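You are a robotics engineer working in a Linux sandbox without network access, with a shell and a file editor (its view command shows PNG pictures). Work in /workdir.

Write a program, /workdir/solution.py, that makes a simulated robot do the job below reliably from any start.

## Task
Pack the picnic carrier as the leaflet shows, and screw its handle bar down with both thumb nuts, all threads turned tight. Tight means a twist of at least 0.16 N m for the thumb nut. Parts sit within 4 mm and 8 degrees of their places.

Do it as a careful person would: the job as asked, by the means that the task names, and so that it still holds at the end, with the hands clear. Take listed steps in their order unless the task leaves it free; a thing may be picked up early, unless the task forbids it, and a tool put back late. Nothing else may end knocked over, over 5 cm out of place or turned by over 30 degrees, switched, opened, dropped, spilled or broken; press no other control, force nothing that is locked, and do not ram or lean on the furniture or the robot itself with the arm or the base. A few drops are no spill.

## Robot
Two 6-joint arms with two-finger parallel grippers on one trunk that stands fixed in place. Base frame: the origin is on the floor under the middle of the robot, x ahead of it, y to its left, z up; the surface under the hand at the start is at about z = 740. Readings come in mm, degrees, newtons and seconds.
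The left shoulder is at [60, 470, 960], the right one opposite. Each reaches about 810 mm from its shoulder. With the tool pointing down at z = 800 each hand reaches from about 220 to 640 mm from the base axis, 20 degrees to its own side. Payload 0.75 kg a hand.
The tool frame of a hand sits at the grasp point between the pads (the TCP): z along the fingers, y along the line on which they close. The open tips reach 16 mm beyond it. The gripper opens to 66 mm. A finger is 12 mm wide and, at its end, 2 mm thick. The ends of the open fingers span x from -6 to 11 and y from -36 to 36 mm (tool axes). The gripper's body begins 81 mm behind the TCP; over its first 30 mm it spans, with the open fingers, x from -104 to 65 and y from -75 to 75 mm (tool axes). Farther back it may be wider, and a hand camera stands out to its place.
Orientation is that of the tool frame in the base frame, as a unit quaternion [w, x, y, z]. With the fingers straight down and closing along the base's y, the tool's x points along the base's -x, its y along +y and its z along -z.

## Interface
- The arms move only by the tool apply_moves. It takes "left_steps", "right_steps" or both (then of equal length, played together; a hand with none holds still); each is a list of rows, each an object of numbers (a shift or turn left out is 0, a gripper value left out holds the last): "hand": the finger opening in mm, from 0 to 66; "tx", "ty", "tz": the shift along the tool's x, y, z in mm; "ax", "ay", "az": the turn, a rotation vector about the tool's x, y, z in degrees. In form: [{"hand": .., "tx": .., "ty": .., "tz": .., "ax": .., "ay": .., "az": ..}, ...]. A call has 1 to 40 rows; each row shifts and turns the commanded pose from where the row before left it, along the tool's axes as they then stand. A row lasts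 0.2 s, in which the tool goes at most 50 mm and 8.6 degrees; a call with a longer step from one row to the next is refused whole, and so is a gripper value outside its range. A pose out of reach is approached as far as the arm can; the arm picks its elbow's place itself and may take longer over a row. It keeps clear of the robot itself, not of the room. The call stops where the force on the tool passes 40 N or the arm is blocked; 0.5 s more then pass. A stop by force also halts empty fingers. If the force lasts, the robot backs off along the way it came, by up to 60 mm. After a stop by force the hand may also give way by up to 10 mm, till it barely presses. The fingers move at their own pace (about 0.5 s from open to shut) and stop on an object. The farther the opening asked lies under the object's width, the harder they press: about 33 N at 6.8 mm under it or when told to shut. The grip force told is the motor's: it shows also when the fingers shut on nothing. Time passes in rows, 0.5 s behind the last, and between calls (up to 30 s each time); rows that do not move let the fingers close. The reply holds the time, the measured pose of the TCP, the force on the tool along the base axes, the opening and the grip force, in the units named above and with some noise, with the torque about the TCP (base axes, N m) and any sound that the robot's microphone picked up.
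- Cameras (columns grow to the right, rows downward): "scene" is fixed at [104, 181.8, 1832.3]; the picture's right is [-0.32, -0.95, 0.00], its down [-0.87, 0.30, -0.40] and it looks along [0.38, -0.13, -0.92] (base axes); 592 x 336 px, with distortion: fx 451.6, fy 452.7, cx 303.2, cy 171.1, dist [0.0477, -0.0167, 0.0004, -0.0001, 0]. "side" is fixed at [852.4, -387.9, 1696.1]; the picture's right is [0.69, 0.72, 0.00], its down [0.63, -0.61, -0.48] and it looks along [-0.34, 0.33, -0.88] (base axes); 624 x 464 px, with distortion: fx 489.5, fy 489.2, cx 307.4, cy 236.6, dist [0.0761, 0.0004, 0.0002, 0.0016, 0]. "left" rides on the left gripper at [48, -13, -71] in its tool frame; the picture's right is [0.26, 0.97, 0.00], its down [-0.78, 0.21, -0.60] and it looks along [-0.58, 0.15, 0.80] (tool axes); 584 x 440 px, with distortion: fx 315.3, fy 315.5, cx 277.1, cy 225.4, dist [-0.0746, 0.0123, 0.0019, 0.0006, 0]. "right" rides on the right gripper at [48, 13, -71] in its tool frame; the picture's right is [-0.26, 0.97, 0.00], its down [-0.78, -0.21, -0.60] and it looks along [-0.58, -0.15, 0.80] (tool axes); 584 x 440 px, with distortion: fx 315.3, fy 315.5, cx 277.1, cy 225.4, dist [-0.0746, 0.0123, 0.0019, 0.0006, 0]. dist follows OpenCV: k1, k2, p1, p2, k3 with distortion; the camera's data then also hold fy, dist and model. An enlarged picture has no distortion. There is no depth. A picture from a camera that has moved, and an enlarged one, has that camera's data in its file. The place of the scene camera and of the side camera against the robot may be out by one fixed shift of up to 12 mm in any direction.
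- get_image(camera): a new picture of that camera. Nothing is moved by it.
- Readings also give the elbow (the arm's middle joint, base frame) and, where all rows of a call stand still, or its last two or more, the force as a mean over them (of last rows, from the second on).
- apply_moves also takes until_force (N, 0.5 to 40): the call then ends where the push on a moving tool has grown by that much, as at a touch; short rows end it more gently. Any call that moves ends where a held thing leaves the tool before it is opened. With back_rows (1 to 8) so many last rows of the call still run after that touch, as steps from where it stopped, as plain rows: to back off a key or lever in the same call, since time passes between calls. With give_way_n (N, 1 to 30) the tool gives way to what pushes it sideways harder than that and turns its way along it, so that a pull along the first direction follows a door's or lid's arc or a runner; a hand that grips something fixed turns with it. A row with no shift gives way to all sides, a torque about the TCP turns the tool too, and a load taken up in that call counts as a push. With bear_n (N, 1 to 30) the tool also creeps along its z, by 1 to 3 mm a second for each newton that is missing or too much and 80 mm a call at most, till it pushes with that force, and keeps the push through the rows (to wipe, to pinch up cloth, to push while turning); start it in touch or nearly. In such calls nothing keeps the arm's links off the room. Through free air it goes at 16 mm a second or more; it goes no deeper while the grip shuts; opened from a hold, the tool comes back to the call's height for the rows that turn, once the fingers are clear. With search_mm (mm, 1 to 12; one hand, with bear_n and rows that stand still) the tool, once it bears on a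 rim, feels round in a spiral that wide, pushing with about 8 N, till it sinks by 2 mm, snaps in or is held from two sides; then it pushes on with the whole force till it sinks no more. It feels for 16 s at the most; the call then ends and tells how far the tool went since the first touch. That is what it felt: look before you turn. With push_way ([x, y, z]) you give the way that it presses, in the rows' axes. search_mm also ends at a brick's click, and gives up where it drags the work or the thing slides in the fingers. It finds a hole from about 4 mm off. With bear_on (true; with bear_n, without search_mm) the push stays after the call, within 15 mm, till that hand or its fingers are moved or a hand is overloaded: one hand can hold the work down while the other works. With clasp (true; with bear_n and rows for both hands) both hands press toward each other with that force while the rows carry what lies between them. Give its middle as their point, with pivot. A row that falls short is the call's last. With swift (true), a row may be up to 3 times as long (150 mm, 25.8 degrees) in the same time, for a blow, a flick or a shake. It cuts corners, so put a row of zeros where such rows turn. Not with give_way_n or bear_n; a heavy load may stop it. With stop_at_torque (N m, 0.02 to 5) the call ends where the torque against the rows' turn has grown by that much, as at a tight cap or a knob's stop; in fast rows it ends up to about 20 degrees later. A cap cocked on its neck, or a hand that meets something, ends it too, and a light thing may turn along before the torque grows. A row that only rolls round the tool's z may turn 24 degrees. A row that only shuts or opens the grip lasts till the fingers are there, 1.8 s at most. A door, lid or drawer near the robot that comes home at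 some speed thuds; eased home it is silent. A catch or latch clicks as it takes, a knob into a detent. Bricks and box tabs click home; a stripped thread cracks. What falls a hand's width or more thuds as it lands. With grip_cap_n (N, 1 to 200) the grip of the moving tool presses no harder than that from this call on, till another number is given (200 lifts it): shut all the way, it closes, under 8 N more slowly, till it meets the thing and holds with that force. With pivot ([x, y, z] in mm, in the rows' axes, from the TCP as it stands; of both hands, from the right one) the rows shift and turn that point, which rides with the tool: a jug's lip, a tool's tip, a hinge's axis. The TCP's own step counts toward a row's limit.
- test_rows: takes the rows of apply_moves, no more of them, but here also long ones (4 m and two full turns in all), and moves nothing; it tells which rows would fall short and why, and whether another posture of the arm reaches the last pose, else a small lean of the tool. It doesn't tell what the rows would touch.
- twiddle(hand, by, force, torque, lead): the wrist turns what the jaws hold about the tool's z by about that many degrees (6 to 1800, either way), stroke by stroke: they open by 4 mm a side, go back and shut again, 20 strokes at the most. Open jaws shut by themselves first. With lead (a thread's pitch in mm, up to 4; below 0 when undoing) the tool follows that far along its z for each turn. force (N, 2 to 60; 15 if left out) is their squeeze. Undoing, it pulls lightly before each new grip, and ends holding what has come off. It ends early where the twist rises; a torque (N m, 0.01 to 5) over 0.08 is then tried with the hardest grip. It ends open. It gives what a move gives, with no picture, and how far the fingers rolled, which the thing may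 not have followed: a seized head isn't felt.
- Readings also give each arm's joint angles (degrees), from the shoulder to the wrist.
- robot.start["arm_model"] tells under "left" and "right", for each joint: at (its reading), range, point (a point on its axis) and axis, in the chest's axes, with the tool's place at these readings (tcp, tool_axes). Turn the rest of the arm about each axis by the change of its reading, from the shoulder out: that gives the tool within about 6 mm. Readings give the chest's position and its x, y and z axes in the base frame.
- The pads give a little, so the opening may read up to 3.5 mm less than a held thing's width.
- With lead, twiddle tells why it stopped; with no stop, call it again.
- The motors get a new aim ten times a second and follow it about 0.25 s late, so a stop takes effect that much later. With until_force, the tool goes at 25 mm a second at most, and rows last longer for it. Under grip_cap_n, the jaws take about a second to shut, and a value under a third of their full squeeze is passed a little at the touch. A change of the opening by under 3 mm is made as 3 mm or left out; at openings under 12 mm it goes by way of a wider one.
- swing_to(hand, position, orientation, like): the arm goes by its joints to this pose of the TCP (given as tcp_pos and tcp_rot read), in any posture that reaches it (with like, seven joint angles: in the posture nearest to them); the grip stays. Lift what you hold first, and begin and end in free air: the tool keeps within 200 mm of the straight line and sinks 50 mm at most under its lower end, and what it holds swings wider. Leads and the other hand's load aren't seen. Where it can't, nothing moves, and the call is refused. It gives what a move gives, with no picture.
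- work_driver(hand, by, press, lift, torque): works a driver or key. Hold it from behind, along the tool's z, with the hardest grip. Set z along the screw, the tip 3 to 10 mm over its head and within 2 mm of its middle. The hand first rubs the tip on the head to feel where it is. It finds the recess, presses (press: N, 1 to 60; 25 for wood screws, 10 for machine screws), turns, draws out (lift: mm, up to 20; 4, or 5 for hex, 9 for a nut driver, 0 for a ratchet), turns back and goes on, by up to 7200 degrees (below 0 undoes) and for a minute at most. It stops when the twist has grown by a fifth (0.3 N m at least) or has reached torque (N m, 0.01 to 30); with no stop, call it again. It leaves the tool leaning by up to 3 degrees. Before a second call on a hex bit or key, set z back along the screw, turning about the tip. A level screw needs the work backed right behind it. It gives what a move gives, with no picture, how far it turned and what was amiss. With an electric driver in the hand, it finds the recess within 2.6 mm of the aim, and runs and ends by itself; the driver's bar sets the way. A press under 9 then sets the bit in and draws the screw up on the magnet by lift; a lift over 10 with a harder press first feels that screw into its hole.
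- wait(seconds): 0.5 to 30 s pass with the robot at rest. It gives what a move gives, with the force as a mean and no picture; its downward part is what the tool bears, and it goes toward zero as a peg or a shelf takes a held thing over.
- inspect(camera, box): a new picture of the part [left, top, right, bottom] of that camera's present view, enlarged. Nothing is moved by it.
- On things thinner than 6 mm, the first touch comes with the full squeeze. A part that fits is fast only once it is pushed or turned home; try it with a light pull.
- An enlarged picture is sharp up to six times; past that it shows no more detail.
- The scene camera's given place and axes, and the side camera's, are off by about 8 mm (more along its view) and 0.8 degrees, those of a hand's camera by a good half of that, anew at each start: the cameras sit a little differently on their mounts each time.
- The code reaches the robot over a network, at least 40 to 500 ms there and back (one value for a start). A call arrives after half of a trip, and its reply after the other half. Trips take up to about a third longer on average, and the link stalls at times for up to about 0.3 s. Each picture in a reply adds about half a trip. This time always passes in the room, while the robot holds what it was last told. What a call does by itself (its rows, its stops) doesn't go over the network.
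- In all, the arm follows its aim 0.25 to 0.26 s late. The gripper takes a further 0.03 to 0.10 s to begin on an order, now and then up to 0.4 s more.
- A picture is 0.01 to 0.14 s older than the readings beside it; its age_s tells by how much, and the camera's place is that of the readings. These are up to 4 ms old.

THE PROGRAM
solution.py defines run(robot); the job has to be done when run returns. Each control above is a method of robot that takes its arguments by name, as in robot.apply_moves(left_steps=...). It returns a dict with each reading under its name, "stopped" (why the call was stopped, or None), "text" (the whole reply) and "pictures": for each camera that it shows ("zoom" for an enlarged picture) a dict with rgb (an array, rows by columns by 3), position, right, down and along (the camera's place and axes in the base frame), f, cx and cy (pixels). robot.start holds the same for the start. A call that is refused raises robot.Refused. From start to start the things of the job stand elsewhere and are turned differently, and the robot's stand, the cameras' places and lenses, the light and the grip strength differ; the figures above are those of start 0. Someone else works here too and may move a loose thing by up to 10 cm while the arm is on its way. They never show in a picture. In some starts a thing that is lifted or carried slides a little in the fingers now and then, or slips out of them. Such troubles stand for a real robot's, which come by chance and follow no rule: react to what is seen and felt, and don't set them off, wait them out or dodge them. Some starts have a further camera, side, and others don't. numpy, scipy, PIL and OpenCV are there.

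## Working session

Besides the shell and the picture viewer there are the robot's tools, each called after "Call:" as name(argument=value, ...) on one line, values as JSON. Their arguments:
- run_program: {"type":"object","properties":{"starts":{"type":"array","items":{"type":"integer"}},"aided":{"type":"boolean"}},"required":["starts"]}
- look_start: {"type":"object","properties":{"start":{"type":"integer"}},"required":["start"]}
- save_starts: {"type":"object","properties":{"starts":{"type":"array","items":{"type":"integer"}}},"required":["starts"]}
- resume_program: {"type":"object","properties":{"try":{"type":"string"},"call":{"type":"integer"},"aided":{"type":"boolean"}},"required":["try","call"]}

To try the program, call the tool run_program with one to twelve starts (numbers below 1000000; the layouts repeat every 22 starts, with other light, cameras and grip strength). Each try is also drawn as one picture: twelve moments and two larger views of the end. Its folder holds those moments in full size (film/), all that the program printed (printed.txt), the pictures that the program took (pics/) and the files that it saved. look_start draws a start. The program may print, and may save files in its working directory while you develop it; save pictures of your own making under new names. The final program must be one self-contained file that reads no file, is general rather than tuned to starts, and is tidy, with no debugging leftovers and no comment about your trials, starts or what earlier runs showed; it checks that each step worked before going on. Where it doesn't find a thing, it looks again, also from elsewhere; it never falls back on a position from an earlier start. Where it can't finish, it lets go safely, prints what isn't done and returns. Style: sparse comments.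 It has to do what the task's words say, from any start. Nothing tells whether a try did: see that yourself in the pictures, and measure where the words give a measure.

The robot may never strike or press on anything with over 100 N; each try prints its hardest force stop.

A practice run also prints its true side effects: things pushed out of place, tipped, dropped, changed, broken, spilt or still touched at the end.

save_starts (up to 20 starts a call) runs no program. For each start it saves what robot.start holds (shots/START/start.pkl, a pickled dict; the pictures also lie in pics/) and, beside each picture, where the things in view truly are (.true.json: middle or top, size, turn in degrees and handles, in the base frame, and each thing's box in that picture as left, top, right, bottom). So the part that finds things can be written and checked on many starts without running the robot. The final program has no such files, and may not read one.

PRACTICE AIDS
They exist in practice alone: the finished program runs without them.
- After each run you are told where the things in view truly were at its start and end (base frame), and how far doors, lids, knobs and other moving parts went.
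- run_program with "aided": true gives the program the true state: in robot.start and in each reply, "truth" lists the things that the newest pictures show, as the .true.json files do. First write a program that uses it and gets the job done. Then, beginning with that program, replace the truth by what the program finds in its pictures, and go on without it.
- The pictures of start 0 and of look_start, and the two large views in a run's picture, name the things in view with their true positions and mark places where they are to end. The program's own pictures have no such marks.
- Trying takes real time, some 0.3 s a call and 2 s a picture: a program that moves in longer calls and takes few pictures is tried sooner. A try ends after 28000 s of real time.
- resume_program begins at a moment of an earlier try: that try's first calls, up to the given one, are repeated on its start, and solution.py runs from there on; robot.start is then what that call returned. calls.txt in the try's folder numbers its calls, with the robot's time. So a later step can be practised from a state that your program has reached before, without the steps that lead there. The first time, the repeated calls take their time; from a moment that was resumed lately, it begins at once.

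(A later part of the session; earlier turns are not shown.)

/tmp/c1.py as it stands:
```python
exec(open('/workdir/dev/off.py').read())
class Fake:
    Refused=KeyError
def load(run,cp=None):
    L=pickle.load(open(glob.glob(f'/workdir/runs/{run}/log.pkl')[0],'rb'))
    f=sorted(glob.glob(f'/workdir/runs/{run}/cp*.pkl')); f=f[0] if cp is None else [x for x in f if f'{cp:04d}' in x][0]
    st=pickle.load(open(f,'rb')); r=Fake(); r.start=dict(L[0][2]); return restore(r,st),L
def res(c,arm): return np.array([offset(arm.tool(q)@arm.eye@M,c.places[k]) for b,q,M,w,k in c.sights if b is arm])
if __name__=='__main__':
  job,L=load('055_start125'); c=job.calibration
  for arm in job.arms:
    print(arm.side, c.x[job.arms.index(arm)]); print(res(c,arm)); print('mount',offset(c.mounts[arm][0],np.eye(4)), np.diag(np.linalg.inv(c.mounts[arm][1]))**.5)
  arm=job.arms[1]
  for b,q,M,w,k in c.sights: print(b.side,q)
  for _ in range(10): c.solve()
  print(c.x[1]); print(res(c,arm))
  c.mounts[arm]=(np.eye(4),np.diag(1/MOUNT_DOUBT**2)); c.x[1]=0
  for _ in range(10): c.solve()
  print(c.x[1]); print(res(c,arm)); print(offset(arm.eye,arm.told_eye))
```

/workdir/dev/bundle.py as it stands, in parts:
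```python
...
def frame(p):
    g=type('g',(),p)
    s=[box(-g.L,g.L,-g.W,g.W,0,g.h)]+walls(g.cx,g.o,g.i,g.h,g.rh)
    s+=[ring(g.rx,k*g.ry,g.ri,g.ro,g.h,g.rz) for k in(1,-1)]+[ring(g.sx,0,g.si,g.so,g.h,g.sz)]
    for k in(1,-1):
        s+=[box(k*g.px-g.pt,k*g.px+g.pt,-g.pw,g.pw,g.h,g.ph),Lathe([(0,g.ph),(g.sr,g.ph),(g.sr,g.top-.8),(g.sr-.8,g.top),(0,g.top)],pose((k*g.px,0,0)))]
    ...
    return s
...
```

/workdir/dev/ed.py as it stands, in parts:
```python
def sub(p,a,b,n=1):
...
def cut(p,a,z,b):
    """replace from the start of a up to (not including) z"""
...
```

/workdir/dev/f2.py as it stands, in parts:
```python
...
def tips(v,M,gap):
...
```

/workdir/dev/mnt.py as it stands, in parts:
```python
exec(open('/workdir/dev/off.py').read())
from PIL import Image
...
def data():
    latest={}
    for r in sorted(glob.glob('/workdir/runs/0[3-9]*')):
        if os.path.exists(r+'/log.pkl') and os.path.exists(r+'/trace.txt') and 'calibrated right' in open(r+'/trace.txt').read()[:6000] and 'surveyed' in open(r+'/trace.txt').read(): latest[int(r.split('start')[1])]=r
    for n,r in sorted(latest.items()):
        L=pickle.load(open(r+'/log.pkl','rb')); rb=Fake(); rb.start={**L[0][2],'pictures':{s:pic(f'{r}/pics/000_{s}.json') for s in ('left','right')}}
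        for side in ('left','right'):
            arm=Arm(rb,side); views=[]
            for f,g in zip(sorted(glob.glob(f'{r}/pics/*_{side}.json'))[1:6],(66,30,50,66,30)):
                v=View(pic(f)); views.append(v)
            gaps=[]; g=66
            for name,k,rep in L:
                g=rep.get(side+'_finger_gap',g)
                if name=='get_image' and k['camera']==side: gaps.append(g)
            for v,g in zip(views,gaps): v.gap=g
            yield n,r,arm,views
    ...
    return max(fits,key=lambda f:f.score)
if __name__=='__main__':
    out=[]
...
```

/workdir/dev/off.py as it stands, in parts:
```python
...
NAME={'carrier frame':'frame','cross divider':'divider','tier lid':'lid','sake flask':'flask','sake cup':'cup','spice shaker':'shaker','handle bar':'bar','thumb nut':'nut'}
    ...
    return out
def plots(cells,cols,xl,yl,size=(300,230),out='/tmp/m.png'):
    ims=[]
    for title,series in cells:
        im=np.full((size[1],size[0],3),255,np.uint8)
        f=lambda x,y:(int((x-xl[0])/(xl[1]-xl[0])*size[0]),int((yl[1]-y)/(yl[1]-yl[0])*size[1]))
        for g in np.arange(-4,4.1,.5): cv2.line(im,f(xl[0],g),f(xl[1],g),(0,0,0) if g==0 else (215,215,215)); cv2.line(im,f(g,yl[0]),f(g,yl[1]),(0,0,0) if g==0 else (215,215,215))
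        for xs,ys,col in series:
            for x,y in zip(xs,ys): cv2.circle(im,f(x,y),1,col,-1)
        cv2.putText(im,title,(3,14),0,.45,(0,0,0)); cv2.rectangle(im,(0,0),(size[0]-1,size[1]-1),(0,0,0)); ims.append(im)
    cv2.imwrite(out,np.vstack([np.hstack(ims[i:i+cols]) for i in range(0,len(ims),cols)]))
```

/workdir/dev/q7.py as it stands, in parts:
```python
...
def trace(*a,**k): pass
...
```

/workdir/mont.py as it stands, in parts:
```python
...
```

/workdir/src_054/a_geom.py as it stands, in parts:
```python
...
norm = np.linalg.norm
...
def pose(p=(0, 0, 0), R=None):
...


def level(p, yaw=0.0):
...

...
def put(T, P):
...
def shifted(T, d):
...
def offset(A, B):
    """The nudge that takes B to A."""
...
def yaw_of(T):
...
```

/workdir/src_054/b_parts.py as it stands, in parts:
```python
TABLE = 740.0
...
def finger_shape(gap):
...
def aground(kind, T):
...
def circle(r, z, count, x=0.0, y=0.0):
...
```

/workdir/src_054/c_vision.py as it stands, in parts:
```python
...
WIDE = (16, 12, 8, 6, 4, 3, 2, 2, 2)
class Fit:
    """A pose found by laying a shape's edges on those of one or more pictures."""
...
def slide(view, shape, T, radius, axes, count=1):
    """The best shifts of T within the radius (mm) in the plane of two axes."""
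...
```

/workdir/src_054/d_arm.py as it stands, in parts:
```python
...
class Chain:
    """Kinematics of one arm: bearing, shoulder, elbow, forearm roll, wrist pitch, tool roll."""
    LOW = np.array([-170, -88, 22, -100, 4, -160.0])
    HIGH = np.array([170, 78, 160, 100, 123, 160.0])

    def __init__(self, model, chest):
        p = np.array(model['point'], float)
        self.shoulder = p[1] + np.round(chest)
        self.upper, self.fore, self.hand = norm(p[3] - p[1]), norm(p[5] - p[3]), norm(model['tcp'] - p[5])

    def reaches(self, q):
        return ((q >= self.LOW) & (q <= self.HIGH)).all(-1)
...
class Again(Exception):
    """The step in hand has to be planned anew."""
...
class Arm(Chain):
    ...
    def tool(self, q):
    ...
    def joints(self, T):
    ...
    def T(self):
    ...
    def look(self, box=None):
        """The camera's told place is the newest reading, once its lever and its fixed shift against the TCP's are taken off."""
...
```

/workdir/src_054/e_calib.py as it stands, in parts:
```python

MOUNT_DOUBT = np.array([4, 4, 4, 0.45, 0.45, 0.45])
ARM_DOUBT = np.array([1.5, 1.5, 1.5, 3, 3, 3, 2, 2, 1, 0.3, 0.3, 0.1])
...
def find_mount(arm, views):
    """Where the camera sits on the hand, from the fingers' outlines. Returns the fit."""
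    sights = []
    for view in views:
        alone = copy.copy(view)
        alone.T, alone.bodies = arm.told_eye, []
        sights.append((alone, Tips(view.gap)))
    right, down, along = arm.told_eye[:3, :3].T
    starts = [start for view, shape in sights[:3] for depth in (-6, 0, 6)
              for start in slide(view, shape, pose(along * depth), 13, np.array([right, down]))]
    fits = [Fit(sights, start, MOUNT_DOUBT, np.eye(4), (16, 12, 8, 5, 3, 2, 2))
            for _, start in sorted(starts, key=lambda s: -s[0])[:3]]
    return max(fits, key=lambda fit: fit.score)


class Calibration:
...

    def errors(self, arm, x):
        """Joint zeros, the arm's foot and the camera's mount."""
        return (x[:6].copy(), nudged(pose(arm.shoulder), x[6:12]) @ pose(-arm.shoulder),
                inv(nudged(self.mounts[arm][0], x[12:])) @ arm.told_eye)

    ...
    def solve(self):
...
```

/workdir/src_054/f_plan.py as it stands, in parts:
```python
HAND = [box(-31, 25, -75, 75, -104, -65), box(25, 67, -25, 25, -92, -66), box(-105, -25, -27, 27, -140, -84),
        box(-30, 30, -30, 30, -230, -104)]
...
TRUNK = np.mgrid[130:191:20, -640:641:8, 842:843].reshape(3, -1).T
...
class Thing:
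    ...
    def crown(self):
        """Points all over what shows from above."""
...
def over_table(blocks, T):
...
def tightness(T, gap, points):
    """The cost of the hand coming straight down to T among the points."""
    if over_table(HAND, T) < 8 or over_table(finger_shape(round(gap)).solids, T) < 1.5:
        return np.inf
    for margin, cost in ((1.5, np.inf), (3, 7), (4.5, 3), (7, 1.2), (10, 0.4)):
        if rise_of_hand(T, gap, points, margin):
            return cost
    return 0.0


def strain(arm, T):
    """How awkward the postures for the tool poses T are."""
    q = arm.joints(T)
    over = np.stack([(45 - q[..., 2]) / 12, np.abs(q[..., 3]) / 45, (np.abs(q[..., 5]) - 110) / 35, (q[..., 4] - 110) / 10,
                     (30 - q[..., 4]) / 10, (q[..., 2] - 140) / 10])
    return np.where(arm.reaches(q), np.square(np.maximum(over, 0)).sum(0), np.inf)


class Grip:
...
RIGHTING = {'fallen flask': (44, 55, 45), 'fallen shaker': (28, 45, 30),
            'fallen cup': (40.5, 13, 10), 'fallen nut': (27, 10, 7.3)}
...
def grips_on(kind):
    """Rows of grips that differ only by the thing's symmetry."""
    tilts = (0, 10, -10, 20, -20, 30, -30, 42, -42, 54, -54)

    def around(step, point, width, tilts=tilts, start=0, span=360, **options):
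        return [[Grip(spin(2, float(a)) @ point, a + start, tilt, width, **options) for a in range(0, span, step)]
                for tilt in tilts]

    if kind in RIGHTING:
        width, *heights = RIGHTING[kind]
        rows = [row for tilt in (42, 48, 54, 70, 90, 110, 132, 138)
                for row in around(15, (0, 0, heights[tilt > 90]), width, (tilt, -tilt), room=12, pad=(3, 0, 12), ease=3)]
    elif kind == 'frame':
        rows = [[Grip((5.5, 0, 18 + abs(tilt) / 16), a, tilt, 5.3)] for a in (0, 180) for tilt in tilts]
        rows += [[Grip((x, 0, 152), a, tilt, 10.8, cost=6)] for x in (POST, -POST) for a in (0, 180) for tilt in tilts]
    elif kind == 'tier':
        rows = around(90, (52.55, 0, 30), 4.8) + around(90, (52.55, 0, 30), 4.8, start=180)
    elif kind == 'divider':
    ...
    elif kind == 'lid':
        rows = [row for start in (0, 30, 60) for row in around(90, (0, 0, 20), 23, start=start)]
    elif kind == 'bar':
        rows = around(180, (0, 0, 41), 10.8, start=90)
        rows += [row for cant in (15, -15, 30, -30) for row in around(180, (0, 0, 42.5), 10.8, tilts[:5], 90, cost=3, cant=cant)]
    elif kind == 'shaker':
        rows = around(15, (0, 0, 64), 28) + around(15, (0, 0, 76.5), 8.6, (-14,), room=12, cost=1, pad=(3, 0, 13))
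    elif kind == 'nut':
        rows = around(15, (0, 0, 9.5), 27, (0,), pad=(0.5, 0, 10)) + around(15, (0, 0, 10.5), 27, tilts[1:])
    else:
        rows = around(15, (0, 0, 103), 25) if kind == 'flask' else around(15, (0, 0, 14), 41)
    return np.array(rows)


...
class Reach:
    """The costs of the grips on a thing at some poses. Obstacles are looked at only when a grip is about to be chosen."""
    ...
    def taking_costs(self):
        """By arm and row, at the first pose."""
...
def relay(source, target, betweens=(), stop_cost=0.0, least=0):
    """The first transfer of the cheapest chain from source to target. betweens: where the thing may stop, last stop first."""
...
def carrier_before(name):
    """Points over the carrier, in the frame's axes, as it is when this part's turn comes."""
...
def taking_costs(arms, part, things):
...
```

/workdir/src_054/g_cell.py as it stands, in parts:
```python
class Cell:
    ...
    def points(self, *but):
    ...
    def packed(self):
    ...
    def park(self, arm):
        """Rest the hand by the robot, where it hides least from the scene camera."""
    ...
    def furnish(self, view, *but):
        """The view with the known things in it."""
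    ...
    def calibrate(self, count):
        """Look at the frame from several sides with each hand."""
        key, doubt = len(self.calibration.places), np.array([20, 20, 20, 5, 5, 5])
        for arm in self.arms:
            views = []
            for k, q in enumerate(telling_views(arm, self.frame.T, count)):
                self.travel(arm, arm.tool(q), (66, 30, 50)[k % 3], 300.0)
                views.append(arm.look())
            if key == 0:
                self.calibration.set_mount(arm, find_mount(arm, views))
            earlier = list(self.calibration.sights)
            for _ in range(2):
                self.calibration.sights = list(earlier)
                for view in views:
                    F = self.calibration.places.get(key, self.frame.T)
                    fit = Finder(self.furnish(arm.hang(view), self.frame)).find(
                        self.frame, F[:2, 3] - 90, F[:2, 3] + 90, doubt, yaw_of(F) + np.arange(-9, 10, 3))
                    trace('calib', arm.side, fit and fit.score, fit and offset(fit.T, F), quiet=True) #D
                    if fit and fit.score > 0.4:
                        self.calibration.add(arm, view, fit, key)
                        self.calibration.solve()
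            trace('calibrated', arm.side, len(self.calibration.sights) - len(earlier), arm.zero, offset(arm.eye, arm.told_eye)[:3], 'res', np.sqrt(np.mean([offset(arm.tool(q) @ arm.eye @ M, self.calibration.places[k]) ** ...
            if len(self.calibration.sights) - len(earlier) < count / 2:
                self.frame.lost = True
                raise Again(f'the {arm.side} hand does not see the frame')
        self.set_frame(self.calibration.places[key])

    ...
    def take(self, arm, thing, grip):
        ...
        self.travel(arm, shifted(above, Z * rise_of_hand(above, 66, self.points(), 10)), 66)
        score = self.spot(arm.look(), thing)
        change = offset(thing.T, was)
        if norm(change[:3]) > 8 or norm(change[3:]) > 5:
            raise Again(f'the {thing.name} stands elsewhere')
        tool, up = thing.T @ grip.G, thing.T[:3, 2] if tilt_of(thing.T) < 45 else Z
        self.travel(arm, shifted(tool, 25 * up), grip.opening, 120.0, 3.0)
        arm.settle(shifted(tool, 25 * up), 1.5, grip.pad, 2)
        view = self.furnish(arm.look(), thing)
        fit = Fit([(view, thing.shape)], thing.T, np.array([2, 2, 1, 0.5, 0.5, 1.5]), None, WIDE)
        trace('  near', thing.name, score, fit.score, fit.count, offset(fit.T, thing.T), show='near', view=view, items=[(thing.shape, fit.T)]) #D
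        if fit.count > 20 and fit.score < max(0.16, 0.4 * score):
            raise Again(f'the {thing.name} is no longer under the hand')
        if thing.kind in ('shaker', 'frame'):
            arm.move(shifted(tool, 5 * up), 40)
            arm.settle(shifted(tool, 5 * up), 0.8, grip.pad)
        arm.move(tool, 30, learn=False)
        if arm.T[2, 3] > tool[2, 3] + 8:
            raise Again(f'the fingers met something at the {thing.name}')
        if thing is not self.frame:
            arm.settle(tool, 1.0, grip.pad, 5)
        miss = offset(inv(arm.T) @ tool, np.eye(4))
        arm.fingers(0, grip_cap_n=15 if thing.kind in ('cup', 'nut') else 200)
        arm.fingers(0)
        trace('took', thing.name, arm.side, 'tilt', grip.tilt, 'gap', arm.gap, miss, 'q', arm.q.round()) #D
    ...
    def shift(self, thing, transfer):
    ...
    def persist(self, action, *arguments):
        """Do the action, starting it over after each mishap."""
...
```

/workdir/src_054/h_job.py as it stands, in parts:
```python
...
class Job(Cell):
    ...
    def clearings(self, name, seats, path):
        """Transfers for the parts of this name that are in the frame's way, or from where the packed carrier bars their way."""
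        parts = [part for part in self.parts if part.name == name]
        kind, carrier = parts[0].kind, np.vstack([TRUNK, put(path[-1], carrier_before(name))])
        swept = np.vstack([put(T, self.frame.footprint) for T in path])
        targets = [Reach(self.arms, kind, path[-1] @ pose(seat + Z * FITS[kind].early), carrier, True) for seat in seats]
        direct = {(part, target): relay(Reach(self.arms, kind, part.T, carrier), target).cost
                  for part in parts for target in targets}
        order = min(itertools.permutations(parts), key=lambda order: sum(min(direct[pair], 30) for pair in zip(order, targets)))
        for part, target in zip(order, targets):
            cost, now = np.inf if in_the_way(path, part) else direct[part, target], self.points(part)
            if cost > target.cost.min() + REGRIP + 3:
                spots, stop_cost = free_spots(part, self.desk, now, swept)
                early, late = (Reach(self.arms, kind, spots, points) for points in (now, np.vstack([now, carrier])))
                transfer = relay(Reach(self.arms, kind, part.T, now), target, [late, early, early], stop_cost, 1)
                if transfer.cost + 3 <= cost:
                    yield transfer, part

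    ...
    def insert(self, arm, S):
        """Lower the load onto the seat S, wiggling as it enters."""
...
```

```bash
cd /workdir && cat > /tmp/e2.py <<'E'
import sys; sys.path.insert(0,'/workdir/dev')
from ed import *
cut('src/e_calib.py',"    starts = [start for view, shape in sights[:3]","    return max(fits","""    starts = [start for view, shape in sights[:3] for depth in range(-24, 25, 4)
              for _, start in slide(view, shape, pose(along * depth), 16, np.array([right, down]))]
    fits = [Fit(sights, start, MOUNT_DOUBT, np.eye(4), (16, 12, 8, 5, 3, 2, 2)) for start in starts]
""")
sub('src/e_calib.py',"MOUNT_DOUBT = np.array([4, 4, 4,","MOUNT_DOUBT = np.array([5, 5, 5,")
sub('src/e_calib.py',"""    def errors(self, arm, x):""","""    def agreeing(self, arm, key):
        \"\"\"How many of the arm's sightings of this place bear it out.\"\"\"
        return sum(norm((arm.tool(q) @ arm.eye @ seen - self.places[key])[:3, 3]) < 4
                   for seer, q, seen, _, place in self.sights if seer is arm and place == key)

    def errors(self, arm, x):""")
sub('src/g_cell.py',"""            if len(self.calibration.sights) - len(earlier) < count / 2:
                self.frame.lost = True
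""","""            if self.calibration.agreeing(arm, key) < count / 2:
                self.calibration.sights, self.frame.lost = earlier, True
                self.calibration.solve()
""")
E
python3 /tmp/e2.py; cat > /tmp/c2.py <<'E'
exec(open('/tmp/c1.py').read().split("if __name__")[0])
job,L=load('055_start20',472)
cup=[p for p in job.parts if p.name=='cup' and p.seat is None][0]
print(cup.T[:3,3], job.leaflet.T[:3,3], yaw_of(job.leaflet.T), job.desk)
def tc(pts):
    r=Reach(job.arms,'cup',cup.T,pts); return r.taking_costs()
print('none',tc(TRUNK)); print('all',tc(job.points(cup)))
print('no leaflet',tc(job.points(cup,job.leaflet)))
print('no carrier',tc(job.points(cup,job.frame,*job.packed())))
print(job.leaflet.crown.min(0),job.leaflet.crown.max(0))
E
python3 /tmp/c2.py
```

```text
[620.86  -6.58 740.  ] [818.47 -15.55 740.  ] 6.558255613092754 [[ 291.61 -393.08]
 [ 899.58  559.2 ]]
none [[inf inf inf inf inf inf inf inf inf inf inf]
 [inf inf inf inf inf inf inf inf inf inf inf]]
all [[inf inf inf inf inf inf inf inf inf inf inf]
 [inf inf inf inf inf inf inf inf inf inf inf]]
no leaflet [[inf inf inf inf inf inf inf inf inf inf inf]
 [inf inf inf inf inf inf inf inf inf inf inf]]
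no carrier [[inf inf inf inf inf inf inf inf inf inf inf]
 [inf inf inf inf inf inf inf inf inf inf inf]]
[ 699.04 -234.98  740.  ] [ 899.15  199.58 1005.  ]
```

```bash
cd /workdir && cat > /tmp/c2.py <<'E'
exec(open('/tmp/c1.py').read().split("if __name__")[0])
job,L=load('055_start20',472)
cup=[p for p in job.parts if p.name=='cup' and p.seat is None][0]
for arm in job.arms:
    print(arm.side,arm.shoulder,arm.upper,arm.fore,arm.hand)
    print(L[0][2]['arm_model'][arm.side]['range'])
    for row in grips_on('cup'):
        T=np.array([cup.T@g.G for g in row]); q=arm.joints(T); s=strain(arm,T)
        w=norm(T[:,:3,3]-arm.hand*T[:,:3,2]-arm.shoulder,axis=1); k=w.argmin()
        print(row[0].tilt, np.round(row[0].G[0,2],2), f'{w[k]:.0f}', q[k].round(), f'{s.min():.1f} table hand {over_table(HAND,T[k]):.1f} fingers {over_table(finger_shape(61).solids,T[k]):.1f}')
E
python3 /tmp/c2.py; grep -h "truly, at the start" -r runs/05[2-4]*/ 2>/dev/null | head -2; ls runs/055_start20 | grep -v "jpg\|cp0"; ls shots | wc -l
```

```text
left [ 60. 470. 960.] 305.8562570881949 299.9895664852363 199.74856695355788
[[-175.0, 175.0], [-104.0, 70.0], [0.0, 0.0], [2.0, 178.0], [-175.0, 175.0], [-105.0, 126.0], [-175.0, 175.0]]
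0.0 0.0 733 [ -40.   82.   16.   -1.   83. -173.] inf table hand 89.0 fingers 8.0
10.0 -0.0 697 [ -40.   82.   16.   -1.   72. -173.] inf table hand 82.0 fingers 7.3
10.0 0.0 703 [-40.  82.  16.  -1.  72.   7.] inf table hand 77.7 fingers 7.2
20.0 -0.0 662 [ -39.   83.   16.   -3.   61. -172.] inf table hand 65.4 fingers 6.8
20.0 0.0 667 [-40.  83.  16.  -2.  62.   8.] inf table hand 63.5 fingers 6.5
30.0 -0.0 629 [ -39.   85.   16.   -4.   50. -171.] inf table hand 41.4 fingers 6.5
30.0 0.0 635 [-39.  84.  16.  -4.  50.   9.] inf table hand 47.8 fingers 6.2
42.0 -0.0 596 [ -39.   86.   19.   -7.   34. -168.] inf table hand 11.6 fingers 6.4
42.0 0.0 600 [-39.  87.  16.  -7.  36.  12.] inf table hand 27.7 fingers 6.0
54.0 -0.0 572 [ -39.   80.   38.  -31.   10. -144.] inf table hand -18.1 fingers 6.7
54.0 0.0 574 [-39.  80.  36. -27.  11.  32.] inf table hand 6.9 fingers 6.2
right [  60. -470.  960.] 305.87992742251004 299.98859978339175 199.73695201439315
[[-175.0, 175.0], [-104.0, 70.0], [0.0, 0.0], [2.0, 178.0], [-175.0, 175.0], [-105.0, 126.0], [-175.0, 175.0]]
0.0 0.0 725 [ 41.  82.  16.  -2.  80. 176.] inf table hand 89.0 fingers 8.0
10.0 -0.0 688 [ 40.  82.  16.  -1.  70. 175.] inf table hand 82.0 fingers 7.3
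10.0 0.0 694 [40. 82. 16. -1. 70. -5.] inf table hand 77.7 fingers 7.2
20.0 -0.0 653 [ 40.  83.  16.   0.  59. 174.] inf table hand 65.4 fingers 6.8
20.0 0.0 659 [40. 83. 16.  0. 60. -6.] inf table hand 63.5 fingers 6.5
30.0 -0.0 621 [ 40.  84.  16.   2.  48. 173.] inf table hand 41.4 fingers 6.5
30.0 0.0 626 [40. 84. 16.  2. 48. -7.] inf table hand 47.8 fingers 6.2
42.0 -0.0 588 [ 39.  82.  27.   7.  28. 168.] inf table hand 11.6 fingers 6.4
42.0 0.0 592 [ 39.  83.  24.   6.  30. -11.] inf table hand 27.7 fingers 6.0
54.0 -0.0 564 [ 39.  78.  43.  42.   7. 134.] 6.9 table hand -18.1 fingers 6.7
54.0 0.0 566 [ 39.  78.  41.  36.   7. -41.] 5.8 table hand 6.9 fingers 6.2
calls.txt
film
film.png
log.pkl
pics
printed.txt
shots.pkl
solution.py
trace.txt
40
```

```bash
cd /workdir && cat > dev/lay.py <<'E'
exec(open('/workdir/dev/off.py').read())
def layouts():
    out={}
    for f in sorted(glob.glob('/workdir/shots/*/pics/*scene.true.json')+glob.glob('/workdir/shots/*/*scene.true.json')):
        pass
    for r in sorted(glob.glob('/workdir/runs/0[3-9]*')):
        n=int(r.split('start')[1])%22
        if os.path.exists(r+'/log.pkl') and len(out.get(n,()))<14:
            L=pickle.load(open(r+'/log.pkl','rb'))
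            if 'truth' in L[0][2] and L[0][2].get('time',1)<0.5 and len(L[0][2]['truth'])>len(out.get(n,())): out[n]=L[0][2]['truth']
    return out
if __name__=='__main__':
    lay=layouts(); pickle.dump(lay,open('/workdir/dev/lay.pkl','wb')); print({k:len(v) for k,v in sorted(lay.items())}); print(lay[20][0])
    rows=collections.defaultdict(list)
    for n,ts in lay.items():
        for t in ts:
            p=np.array(t['centre']); rows[NAME.get(t['name'],t['name']).split()[-1]].append((round(np.hypot(p[0]-60,abs(p[1])-470)),n,int(p[0]),int(p[1])))
    for k,v in rows.items(): print(k,len(v),sorted(v)[::-1][:7])
    im=np.full((700,1400,3),255,np.uint8); col=dict(cup=(0,0,255),nut=(0,160,220),flask=(128,128,128),shaker=(0,200,200),bar=(0,0,0),divider=(255,0,255),tier=(0,200,0),lid=(255,0,0),frame=(120,0,120))
    f=lambda x,y:(int(700-y),int(900-x))
    for y in (470,-470):
        for r in (600,700,750): cv2.circle(im,f(60,y),r,(200,200,200))
    for k,v in rows.items():
        for _,n,x,y in v:
            if k in col: cv2.circle(im,f(x,y),5,col[k],-1)
    for x in range(300,900,100): cv2.putText(im,str(x),f(x,690),0,.5,(0,0,0))
    cv2.imwrite('/tmp/m.png',im)
E
python3 dev/lay.py
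```

```text
{0: 14, 1: 14, 2: 14, 3: 14, 4: 15, 5: 14, 6: 14, 7: 14, 8: 14, 9: 15, 10: 14, 11: 14, 12: 14, 13: 14, 14: 14, 15: 14, 16: 14, 17: 14, 18: 14, 19: 14, 20: 14}
{'name': 'carrier frame', 'centre': [477.0, 70.0, 836.0], 'size': [254.0, 136.0, 192.0], 'yaw': -90.0, 'tilt': 0, 'foot_top_z': [740.0, 932.0]}
frame 21 [(653, 2, 558, -47), (650, 7, 516, 7), (631, 14, 488, -7), (622, 11, 478, 9), (619, 5, 463, 0), (616, 3, 499, 38), (614, 19, 490, -32)]
tier 63 [(653, 18, 710, 406), (639, 20, 683, 326), (638, 5, 664, 265), (637, 19, 689, 368), (621, 5, 680, 508), (615, 7, 630, 238), (610, 8, 667, 529)]
divider 21 [(545, 13, 513, -167), (540, 9, 440, -86), (530, 3, 549, -266), (527, 10, 516, -206), (518, 0, 347, -39), (514, 12, 416, -99), (500, 2, 339, -55)]
lid 21 [(446, 2, 340, 123), (434, 0, 442, 265), (426, 19, 304, 121), (418, 7, 393, 217), (404, 4, 331, 170), (403, 13, 363, 205), (392, 9, 427, 333)]
flask 42 [(737, 0, 658, -40), (707, 8, 725, -229), (701, 18, 643, 81), (666, 13, 638, -140), (666, 0, 632, -129), (657, 17, 680, -253), (641, 20, 608, 138)]
cup 42 [(730, 20, 623, -5), (702, 2, 739, -293), (696, 9, 583, -11), (692, 12, 578, -11), (692, 4, 588, -22), (683, 18, 628, -90), (683, 1, 595, 46)]
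shaker 21 [(700, 7, 678, -142), (667, 10, 618, -105), (654, 11, 614, -122), (613, 8, 560, -116), (605, 9, 487, 41), (604, 17, 595, -189), (602, 18, 631, -278)]
bar 21 [(653, 3, 700, -341), (629, 20, 619, -181), (547, 17, 607, -458), (544, 1, 550, -233), (542, 9, 576, -303), (534, 19, 593, -496), (519, 7, 579, -480)]
nut 42 [(709, 15, 742, -277), (689, 9, 636, 92), (686, 6, 603, -51), (682, 8, 584, -34), (680, 19, 648, -128), (669, 3, 637, -131), (659, 9, 629, -138)]
leaflet 2 [(817, 9, 817, 164), (798, 4, 745, -60)]
```

View /tmp/m.png

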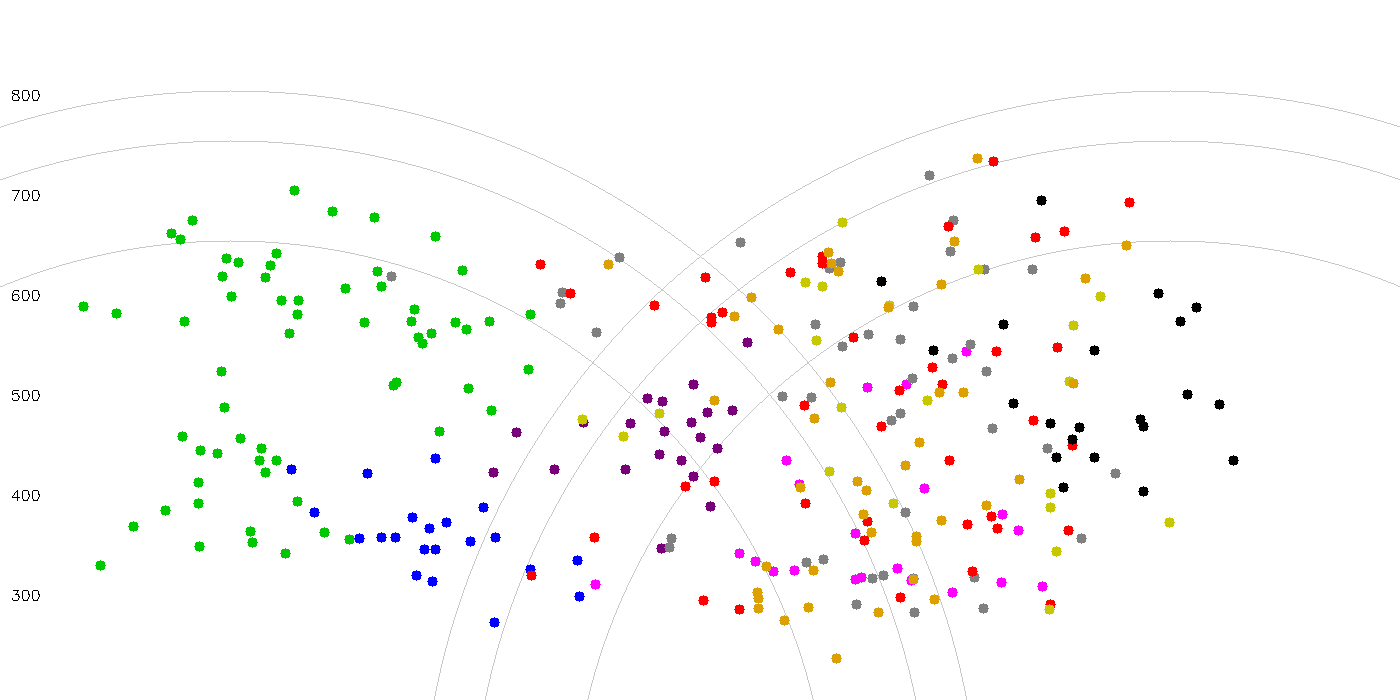

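```bash
cd /workdir && for f in runs/04[0-3]*/trace.txt runs/05[2-3]*/trace.txt; do grep -B2 -A1 -E "took (cup|nut|shaker|flask) .*tilt (42|54)" $f | grep -v "^--" | cut -c1-120 | sed "s|^|$(echo $f | cut -d/ -f2 | cut -c2-) |"; done | head -64; python3 - <<'E'
import pickle,glob,numpy as np
m=[]
for f in glob.glob('/workdir/runs/05[2-5]*/log.pkl'):
    L=pickle.load(open(f,'rb'))
    m.append(max(r[s+'_joint angles'][1] for _,_,r in L for s in ('left','right') if s+'_joint angles' in r))
print(np.sort(m)[-6:])
E
```

```text
40_start27 115 spot cup 0.31 0.62 [-0.12  1.6   0.26 -0.   -0.   -0.5 ] 1.00
40_start27 118   near cup 0.30 0.61 1.01 252 [ 0.52 -0.98  0.52 -0.12 -0.07  0.29]
40_start27 121 took cup right tilt 42.00 gap 39.70 [ 0.29 -0.17 -0.73  0.19  0.13 -0.02] q [  -6.   52.  102.   42.   73. -157.]
40_start27 123   held 0.51 263 [-0.17 -0.11 -1.79 -0.1   0.44 -0.09] gap 39.70
40_start29 113 spot shaker 0.42 0.56 [-0.03 -0.27  0.    0.    0.   -0.  ] 1.00
40_start29 116   near shaker 0.30 0.52 1.00 151 [-0.11  0.12  0.44  0.02  0.02  0.  ]
40_start29 123 took shaker right tilt 42.00 gap 26.50 [-1.69  0.32 -1.37  0.17 -0.26 -0.14] q [ 30.  68.  43. -19.  28.  34.]
40_start29 125   held 0.67 176 [-1.84 -0.05 -1.54 -0.22 -0.33  0.2 ] gap 26.50
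40_start33 169 spot nut 0.53 0.59 [ 0.51  1.21  0.02  0.    0.   -0.  ] 1.00
40_start33 172   near nut 0.33 0.35 1.00 160 [ 0.02  0.31  0.16 -0.01  0.01  0.  ]
40_start33 175 took nut left tilt 42.00 gap 25.80 [ 0.19 -0.14  0.69 -0.2  -0.3  -0.05] q [-64.  77.  37.   5.  24.  -8.]
40_start33 176 STOP left stopped in row 8 (left hand): the held thing left the tool; the commanded pose is now the measured one
40_start35 438 spot flask 0.31 0.62 [ 0.05  0.13  0.47 -0.02 -0.01 -0.09] 1.00
40_start35 442   near flask 0.36 0.72 1.00 158 [ 0.33 -0.66  0.86 -0.02 -0.01  0.01]
40_start35 447 took flask right tilt 42.00 gap 42.80 [ 0.51  0.73  1.56 -0.15  0.05  0.17] q [  15.   72.   47.   45.   80. -122.]
40_start35 449   held 0.54 224 [ 0.61 -0.11  0.69 -0.3   0.3  -0.29] gap 42.80
40_start36 129 spot flask 0.27 0.55 [-0.13  0.59  0.23 -0.01 -0.   -0.11] 1.00
40_start36 131   near flask 0.30 0.61 1.00 167 [ 0.36 -0.52  1.05 -0.08 -0.03  0.13]
40_start36 134 took flask right tilt 54.00 gap 43.20 [-0.01  0.14  0.04  0.16 -0.05  0.02] q [  11.   78.   30.   34.   82. -108.]
40_start36 136   held 0.44 215 [-0.38 -0.11 -0.85 -0.17 -0.16 -0.25] gap 43.20
40_start37 68 spot nut 0.29 0.58 [-2.42  0.31 -0.02 -0.    0.    0.  ] 1.00
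40_start37 71   near nut 0.25 0.51 1.00 132 [-0.17 -0.03  0.12 -0.01  0.   -0.  ]
40_start37 74 took nut right tilt 42.00 gap 25.70 [ 0.8  -0.57  0.03  0.07  0.03  0.09] q [  19.   77.   37.  -26.   28. -138.]
40_start37 75 DROP nut 6 17 [ 652.29 -437.54  758.76]
41_start40 67 spot flask 0.31 0.54 [-0.28  1.1   0.11  0.01 -0.    0.  ] 1.00
41_start40 69   near flask 0.22 0.45 1.01 124 [-0.2  -0.03  0.64 -0.02 -0.03 -0.  ]
41_start40 72 took flask left tilt 42.00 gap 24.30 [ 0.47  0.49 -0.25 -0.02 -0.13 -0.33] q [-32.  66.  40. -15.  33.  26.]
41_start40 74   held 0.48 143 [ 0.2   0.09 -0.73  0.15  0.28 -0.14] gap 24.30
41_start40 84 spot cup 0.49 0.60 [-0.15  0.19 -0.02  0.   -0.   -0.  ] 1.00
41_start40 86   near cup 0.54 0.76 1.00 215 [-0.25  0.12 -0.07  0.08 -0.1   0.  ]
41_start40 90 took cup right tilt 42.00 gap 39.00 [-0.24  0.35 -0.48 -0.09  0.02 -0.05] q [ 26.  75.  41.  44.  37. 119.]
41_start40 92   held 0.62 248 [-0.27 -0.16 -0.49 -0.19  0.35 -0.16] gap 39.00
41_start40 101 spot nut 0.55 0.61 [-0.38  0.55 -0.01 -0.    0.    0.  ] 1.00
41_start40 103   near nut 0.42 0.48 1.00 147 [ 0.61  0.    0.08  0.01  0.04 -0.  ]
41_start40 107 took nut right tilt 42.00 gap 26.20 [ 0.34  1.05 -0.41  0.14 -0.14 -0.02] q [ 60.  57.  79. -55.  52. 118.]
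41_start40 109   held 0.56 170 [ 0.2  -0.04 -0.38 -0.05  0.16  0.04] gap 26.20
41_start44 69 spot nut 0.38 0.40 [-1.73  0.59  0.    0.    0.    0.  ] 1.00
41_start44 72   near nut 0.28 0.35 1.01 125 [-0.29  0.54  0.05 -0.01 -0.    0.  ]
41_start44 75 took nut left tilt 42.00 gap 26.30 [ 0.12 -0.11  0.46  0.07  0.09  0.06] q [ -66.   74.   44.  -35.   29. -129.]
41_start44 77   held 0.54 138 [-0.68  0.09 -1.36 -0.03  0.92 -0.02] gap 26.30
41_start44 87 spot flask 0.33 0.49 [ 2.16 -0.27  0.05  0.   -0.   -0.  ] 1.00
41_start44 91   near flask 0.18 0.36 0.99 142 [-0.48 -0.35  0.32  0.04 -0.04 -0.  ]
41_start44 99 took flask right tilt 54.00 gap 24.10 [-0.74 -0.08  0.05  0.06 -0.1   0.5 ] q [ 37.  70.  38. -15.  19.  21.]
41_start44 101   held 0.49 173 [ 2.4   0.13 -2.2  -0.01 -4.41  0.14] gap 24.10
41_start45 84 spot nut 0.39 0.43 [ 0.91  1.04 -0.02  0.    0.    0.  ] 1.00
41_start45 86   near nut 0.29 0.35 1.00 130 [-0.26  0.02  0.08 -0.01  0.01  0.  ]
41_start45 89 took nut left tilt 42.00 gap 25.80 [ 0.03  0.5   0.05  0.07  0.1  -0.11] q [ -68.   77.   39.  -30.   29. -131.]
41_start45 91   held 0.53 137 [-0.22 -0.01 -0.12 -0.05  0.26 -0.04] gap 25.80
41_start45 353 spot shaker 0.28 0.55 [ 1.1   2.14  0.03 -0.    0.   -0.19] 1.00
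41_start45 357   near shaker 0.27 0.54 1.00 193 [ 0.19  0.17  0.27 -0.02  0.01 -0.17]
41_start45 364 took shaker left tilt 54.00 gap 26.50 [ 0.49 -0.09 -0.17  0.13  0.12  0.26] q [  -0.   42.  107.   75.   32. -123.]
41_start45 366   held 0.68 195 [ 0.11  0.15 -0.56  0.03  0.25  0.05] gap 26.50
41_start45 414 spot shaker 0.35 0.58 [-0.32  1.56  0.    0.    0.    0.06] 1.00
41_start45 416   near shaker 0.31 0.58 1.00 191 [ 0.15 -0.53  0.21 -0.2  -0.05 -0.09]
41_start45 423 took shaker left tilt 54.00 gap 26.50 [-0.85 -0.59 -0.05  0.15 -0.18 -0.39] q [   1.   46.   99.   48.   54. -134.]
41_start45 425   held 0.52 198 [-1.06  0.22 -0.57 -0.03 -0.09 -0.06] gap 26.50
41_start46 118 spot cup 0.34 0.58 [-0.01 -0.25  0.1   0.    0.   -0.01] 1.00
41_start46 120   near cup 0.39 0.51 1.00 216 [-0.33 -0.02  0.17  0.03 -0.06 -0.  ]
41_start46 123 took cup right tilt 42.00 gap 39.00 [-0.31 -0.51  0.66 -0.12  0.01  0.17] q [ 12.  78.  35.  23.  31. 139.]
41_start46 125   held 0.64 248 [-1.16 -0.27 -0.33 -0.02  0.26 -0.02] gap 39.00
41_start48 147 spot cup 0.59 0.74 [ 1.07 -0.04  0.13 -0.    0.   -0.  ] 1.00
41_start48 149   near cup 0.39 0.67 1.00 201 [-0.97 -0.53  0.63 -0.01  0.    0.  ]
41_start48 152 took cup right tilt 42.00 gap 39.50 [-0.09  0.55  0.95  0.03  0.04  0.14] q [ 47.  76.  38. -40.  33.  59.]
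41_start48 154   held 0.70 221 [ 0.74  0.06 -1.53 -0.02  0.    0.02] gap 39.50
[66.1 66.2 66.3 66.5 66.6 67.2]
```

```bash
cd /workdir && cat > /tmp/e3.py <<'E'
import sys; sys.path.insert(0,'/workdir/dev')
from ed import *
sub('src/d_arm.py',"HIGH = np.array([170, 78,","HIGH = np.array([170, 81,")
sub('src/f_plan.py',"(30 - q[..., 4]) / 10, (q[..., 2] - 140) / 10])","(30 - q[..., 4]) / 10, (q[..., 2] - 140) / 10, (q[..., 1] - 77) / 1.5])")
sub('src/f_plan.py',"over_table(HAND, T) < 8","over_table(HAND, T) < 7")
sub('src/f_plan.py',"""        rows = around(15, (0, 0, 9.5), 27, (0,), pad=(0.5, 0, 10)) + around(15, (0, 0, 10.5), 27, tilts[1:])
    else:
        rows = around(15, (0, 0, 103), 25) if kind == 'flask' else around(15, (0, 0, 14), 41)
""","""        rows = around(15, (0, 0, 9.5), 27, (0,), pad=(0.5, 0, 10)) + around(15, (0, 0, 10.5), 27, tilts[1:-2])
        rows += around(15, (0, 0, 12.5), 27, (-48, -54), pad=(4.5, 0, 12))
    elif kind == 'cup':
        rows = around(15, (0, 0, 14), 41, tilts[:-2]) + around(15, (0, 0, 17), 40.5, (-48, -54), pad=(4.5, 0, 12))
    else:
        rows = around(15, (0, 0, 103), 25)
""")
sub('src/h_job.py',"np.vstack([TRUNK, put(path[-1], carrier_before(name))])","np.vstack([TRUNK, self.leaflet.crown, put(path[-1], carrier_before(name))])")
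E
python3 /tmp/e3.py; cat > /tmp/c3.py <<'E'
exec(open('/tmp/c1.py').read().split("if __name__")[0])
job,L=load('055_start20',472)
arm=job.arms[1]
for kind in ('cup','nut','shaker','flask','tier','bar','divider','lid','frame'):
    out=[]
    for b,yaw in ((40,0),(33,0),(37,20),(15,45),(15,60),(15,90),(15,105),(15,140)):
        for r in range(790,560,-2):
            T=level((60+r*np.cos(np.radians(b)),-470+r*np.sin(np.radians(b)),TABLE),yaw)
            c=Reach([arm],kind,T,TRUNK).taking_costs()
            if c.min()<np.inf: out.append((r,round(c.min()))); break
    print(kind,out)
E
python3 /tmp/c3.py; grep -n "HIGH" src/*.py | cut -c1-150
```

```text
cup [(742, 19), (742, 18), (742, 18), (742, 18), (742, 18), (742, 18), (742, 18), (742, 18)]
nut [(740, 19), (740, 19), (740, 19), (740, 18), (740, 18), (740, 18), (740, 18), (740, 18)]
shaker [(756, 16), (758, 18), (758, 18), (758, 17), (758, 17), (758, 17), (758, 17), (758, 18)]
flask [(760, 11), (760, 11), (760, 11), (762, 12), (762, 12), (762, 12), (762, 12), (762, 14)]
tier [(736, 16), (746, 17), (754, 17), (750, 17), (730, 17), (754, 17), (744, 17), (744, 16)]
bar [(712, 13), (716, 16), (742, 16), (724, 17), (716, 14), (706, 13), (698, 9), (716, 12)]
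divider [(706, 15), (724, 16), (754, 17), (732, 16), (694, 16), (756, 16), (766, 19), (720, 15)]
lid [(738, 17), (742, 19), (736, 17), (742, 18), (736, 18), (736, 18), (742, 18), (742, 18)]
frame [(790, 18), (780, 18), (740, 18), (774, 18), (790, 17), (780, 17), (750, 19), (790, 16)]
src/d_arm.py:15:    HIGH = np.array([170, 81, 160, 100, 123, 160.0])
src/d_arm.py:23:        return ((q >= self.LOW) & (q <= self.HIGH)).all(-1)
src/d_arm.py:145:            self.aim = self.command(np.clip(self.q, self.LOW, self.HIGH))
src/d_arm.py:191:        path = np.clip(path, self.LOW - 3, self.HIGH + 3)
src/f_plan.py:328:        short = (q[:, 2] < arm.LOW[2]) | (q[:, 4] > arm.HIGH[4])
```

```bash
cd /workdir && cat > /tmp/e4.py <<'E'
import sys; sys.path.insert(0,'/workdir/dev')
from ed import *
sub('src/f_plan.py',"""    if kind in RIGHTING:
        width, *heights""","""    def stretched(height, width):
        \"\"\"For a low thing at the end of the arm's reach: with the camera just over the table, at last with the very tips.\"\"\"
        return (around(15, (0, 0, height), width, (-48, -54), pad=(4.5, 0, 12))
                + around(15, (0, 0, height - 4), width - 1, (-54,), cost=10, pad=(4.5, 0, 19.5)))

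    if kind in RIGHTING:
        width, *heights""")
sub('src/f_plan.py',"around(15, (0, 0, 12.5), 27, (-48, -54), pad=(4.5, 0, 12))","stretched(12.5, 27)")
sub('src/f_plan.py',"around(15, (0, 0, 17), 40.5, (-48, -54), pad=(4.5, 0, 12))","stretched(15, 41)")
sub('src/g_cell.py',"""        view = self.furnish(arm.look(), thing)
        fit = Fit([(view, thing.shape)], thing.T, np.array([2, 2, 1, 0.5, 0.5, 1.5]), None, WIDE)
""","""        view, grazing = self.furnish(arm.look(), thing), grip.tilt > 45 and aground(thing.kind, thing.T)
        fit = Fit([(view, thing.shape)], thing.T, np.array([2, 2, 1, 0.5, 0.5, 1.5]) * (1 + grazing), None, WIDE)
""")
sub('src/g_cell.py',"""            raise Again(f'the {thing.name} is no longer under the hand')
""","""            raise Again(f'the {thing.name} is no longer under the hand')
        if grazing:
            # From afar, a view along the table tells the distance badly.
            tool = shifted(tool, offset(fit.T, thing.T)[:3])
""")
E
python3 /tmp/e4.py; python3 /tmp/c3.py | head -2; cat > dev/far.py <<'E'

def resume(self):
    arm = self.arms[1]
    def move(part, T):
        pts = self.points(part)
        tr = relay(Reach([arm], part.kind, part.T, pts), Reach([arm], part.kind, T, pts))
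        trace('MOVE', part.name, part.T[:2, 3], T[:2, 3], tr.cost, tr.arm and tr.take.pad)
        if tr.arm: self.shift(part, tr)
    for kind, rs in (('cup', (735, 741, 747)), ('nut', (725, 733, 739, 745))):
        part = max((p for p in self.parts if p.name == kind), key=lambda p: p.T[0, 3])
        home = level((730, -350, TABLE))
        self.persist(move, part, home)
        for r in rs:
            self.persist(move, part, level((60 + r * np.cos(0.2), -470 + r * np.sin(0.2), TABLE)))
            self.park(arm)
            self.persist(move, part, home)
        self.persist(move, part, level((640, -370 if kind == 'cup' else -310, TABLE)))
E
./build.sh dev runs/055_start20/cp0056.pkl dev/far.py
```

```text
cup [(746, 27), (748, 29), (748, 29), (748, 28), (748, 28), (748, 28), (748, 28), (748, 29)]
nut [(746, 29), (746, 28), (746, 28), (746, 28), (746, 28), (746, 28), (746, 28), (746, 28)]
```

Call:
resume_program(try="055_start20", call=56, aided=true)

```text
start 20: the program ran to its end; ended at 683 s after 369 calls; force stops 0; side effects: none; picture: runs/056_start20/film.png
truly, at the start (base frame, mm): carrier frame middle [477.0, 70.0, 836.0], turned -90.0 degrees; green tier middle [683.0, 326.0, 763.0], turned -131.0 degrees; white tier middle [447.0, 483.0, 763.0], turned 43.0 degrees; pink tier middle [515.0, 307.0, 763.0], turned 89.0 degrees; cross divider middle [332.0, -197.0, 755.0], turned 135.0 degrees; tier lid middle [363.0, 305.0, 754.0], turned -15.0 degrees; sake flask middle [608.0, 138.0, 798.0], turned 143.0 degrees; sake cup middle [623.0, -5.0, 754.0], turned -8.0 degrees; sake flask middle [472.0, -292.0, 798.0], turned -5.0 degrees; sake cup middle [370.0, -368.0, 754.0], turned 127.0 degrees; spice shaker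 middle [519.0, -369.0, 780.0], turned -176.0 degrees; handle bar middle [619.0, -181.0, 765.0], turned 105.0 degrees; thumb nut middle [482.0, -114.0, 748.0], turned -173.0 degrees; thumb nut middle [435.0, -205.0, 748.0], turned -31.0 degrees
truly, at the end (base frame, mm): carrier frame middle [477.0, 70.0, 836.0], turned -90.0 degrees; green tier middle [683.0, 326.0, 763.0], turned -131.0 degrees; white tier middle [447.0, 483.0, 763.0], turned 43.0 degrees; pink tier middle [515.0, 307.0, 763.0], turned 89.0 degrees; cross divider middle [332.0, -197.0, 755.0], turned 135.0 degrees; tier lid middle [363.0, 305.0, 754.0], turned -15.0 degrees; sake flask middle [608.0, 138.0, 798.0], turned 143.0 degrees; sake cup middle [821.0, -309.0, 754.0], turned -63.0 degrees; sake flask middle [472.0, -292.0, 798.0], turned -5.0 degrees; sake cup middle [370.0, -368.0, 754.0], turned 127.0 degrees; spice shaker middle [519.0, -369.0, 780.0], turned -176.0 degrees; handle bar middle [340.0, 78.0, 765.0], turned 90.0 degrees; thumb nut middle [789.0, -318.0, 748.0], turned 90.0 degrees; thumb nut middle [435.0, -205.0, 748.0], turned -31.0 degrees
Starting the step over: the cup is not as it was.
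Starting the step over: the nut is not as it was.
Starting the step over: the nut is not as it was.
IndexError('list index out of range')
RSS 274 calls 370 time 681.0
END ['green tier', 'divider', 'white tier', 'pink tier', 'lid', 'shaker', 'flask', 'flask', 'cup', 'cup', 'bar', 'nut', 'nut']
```

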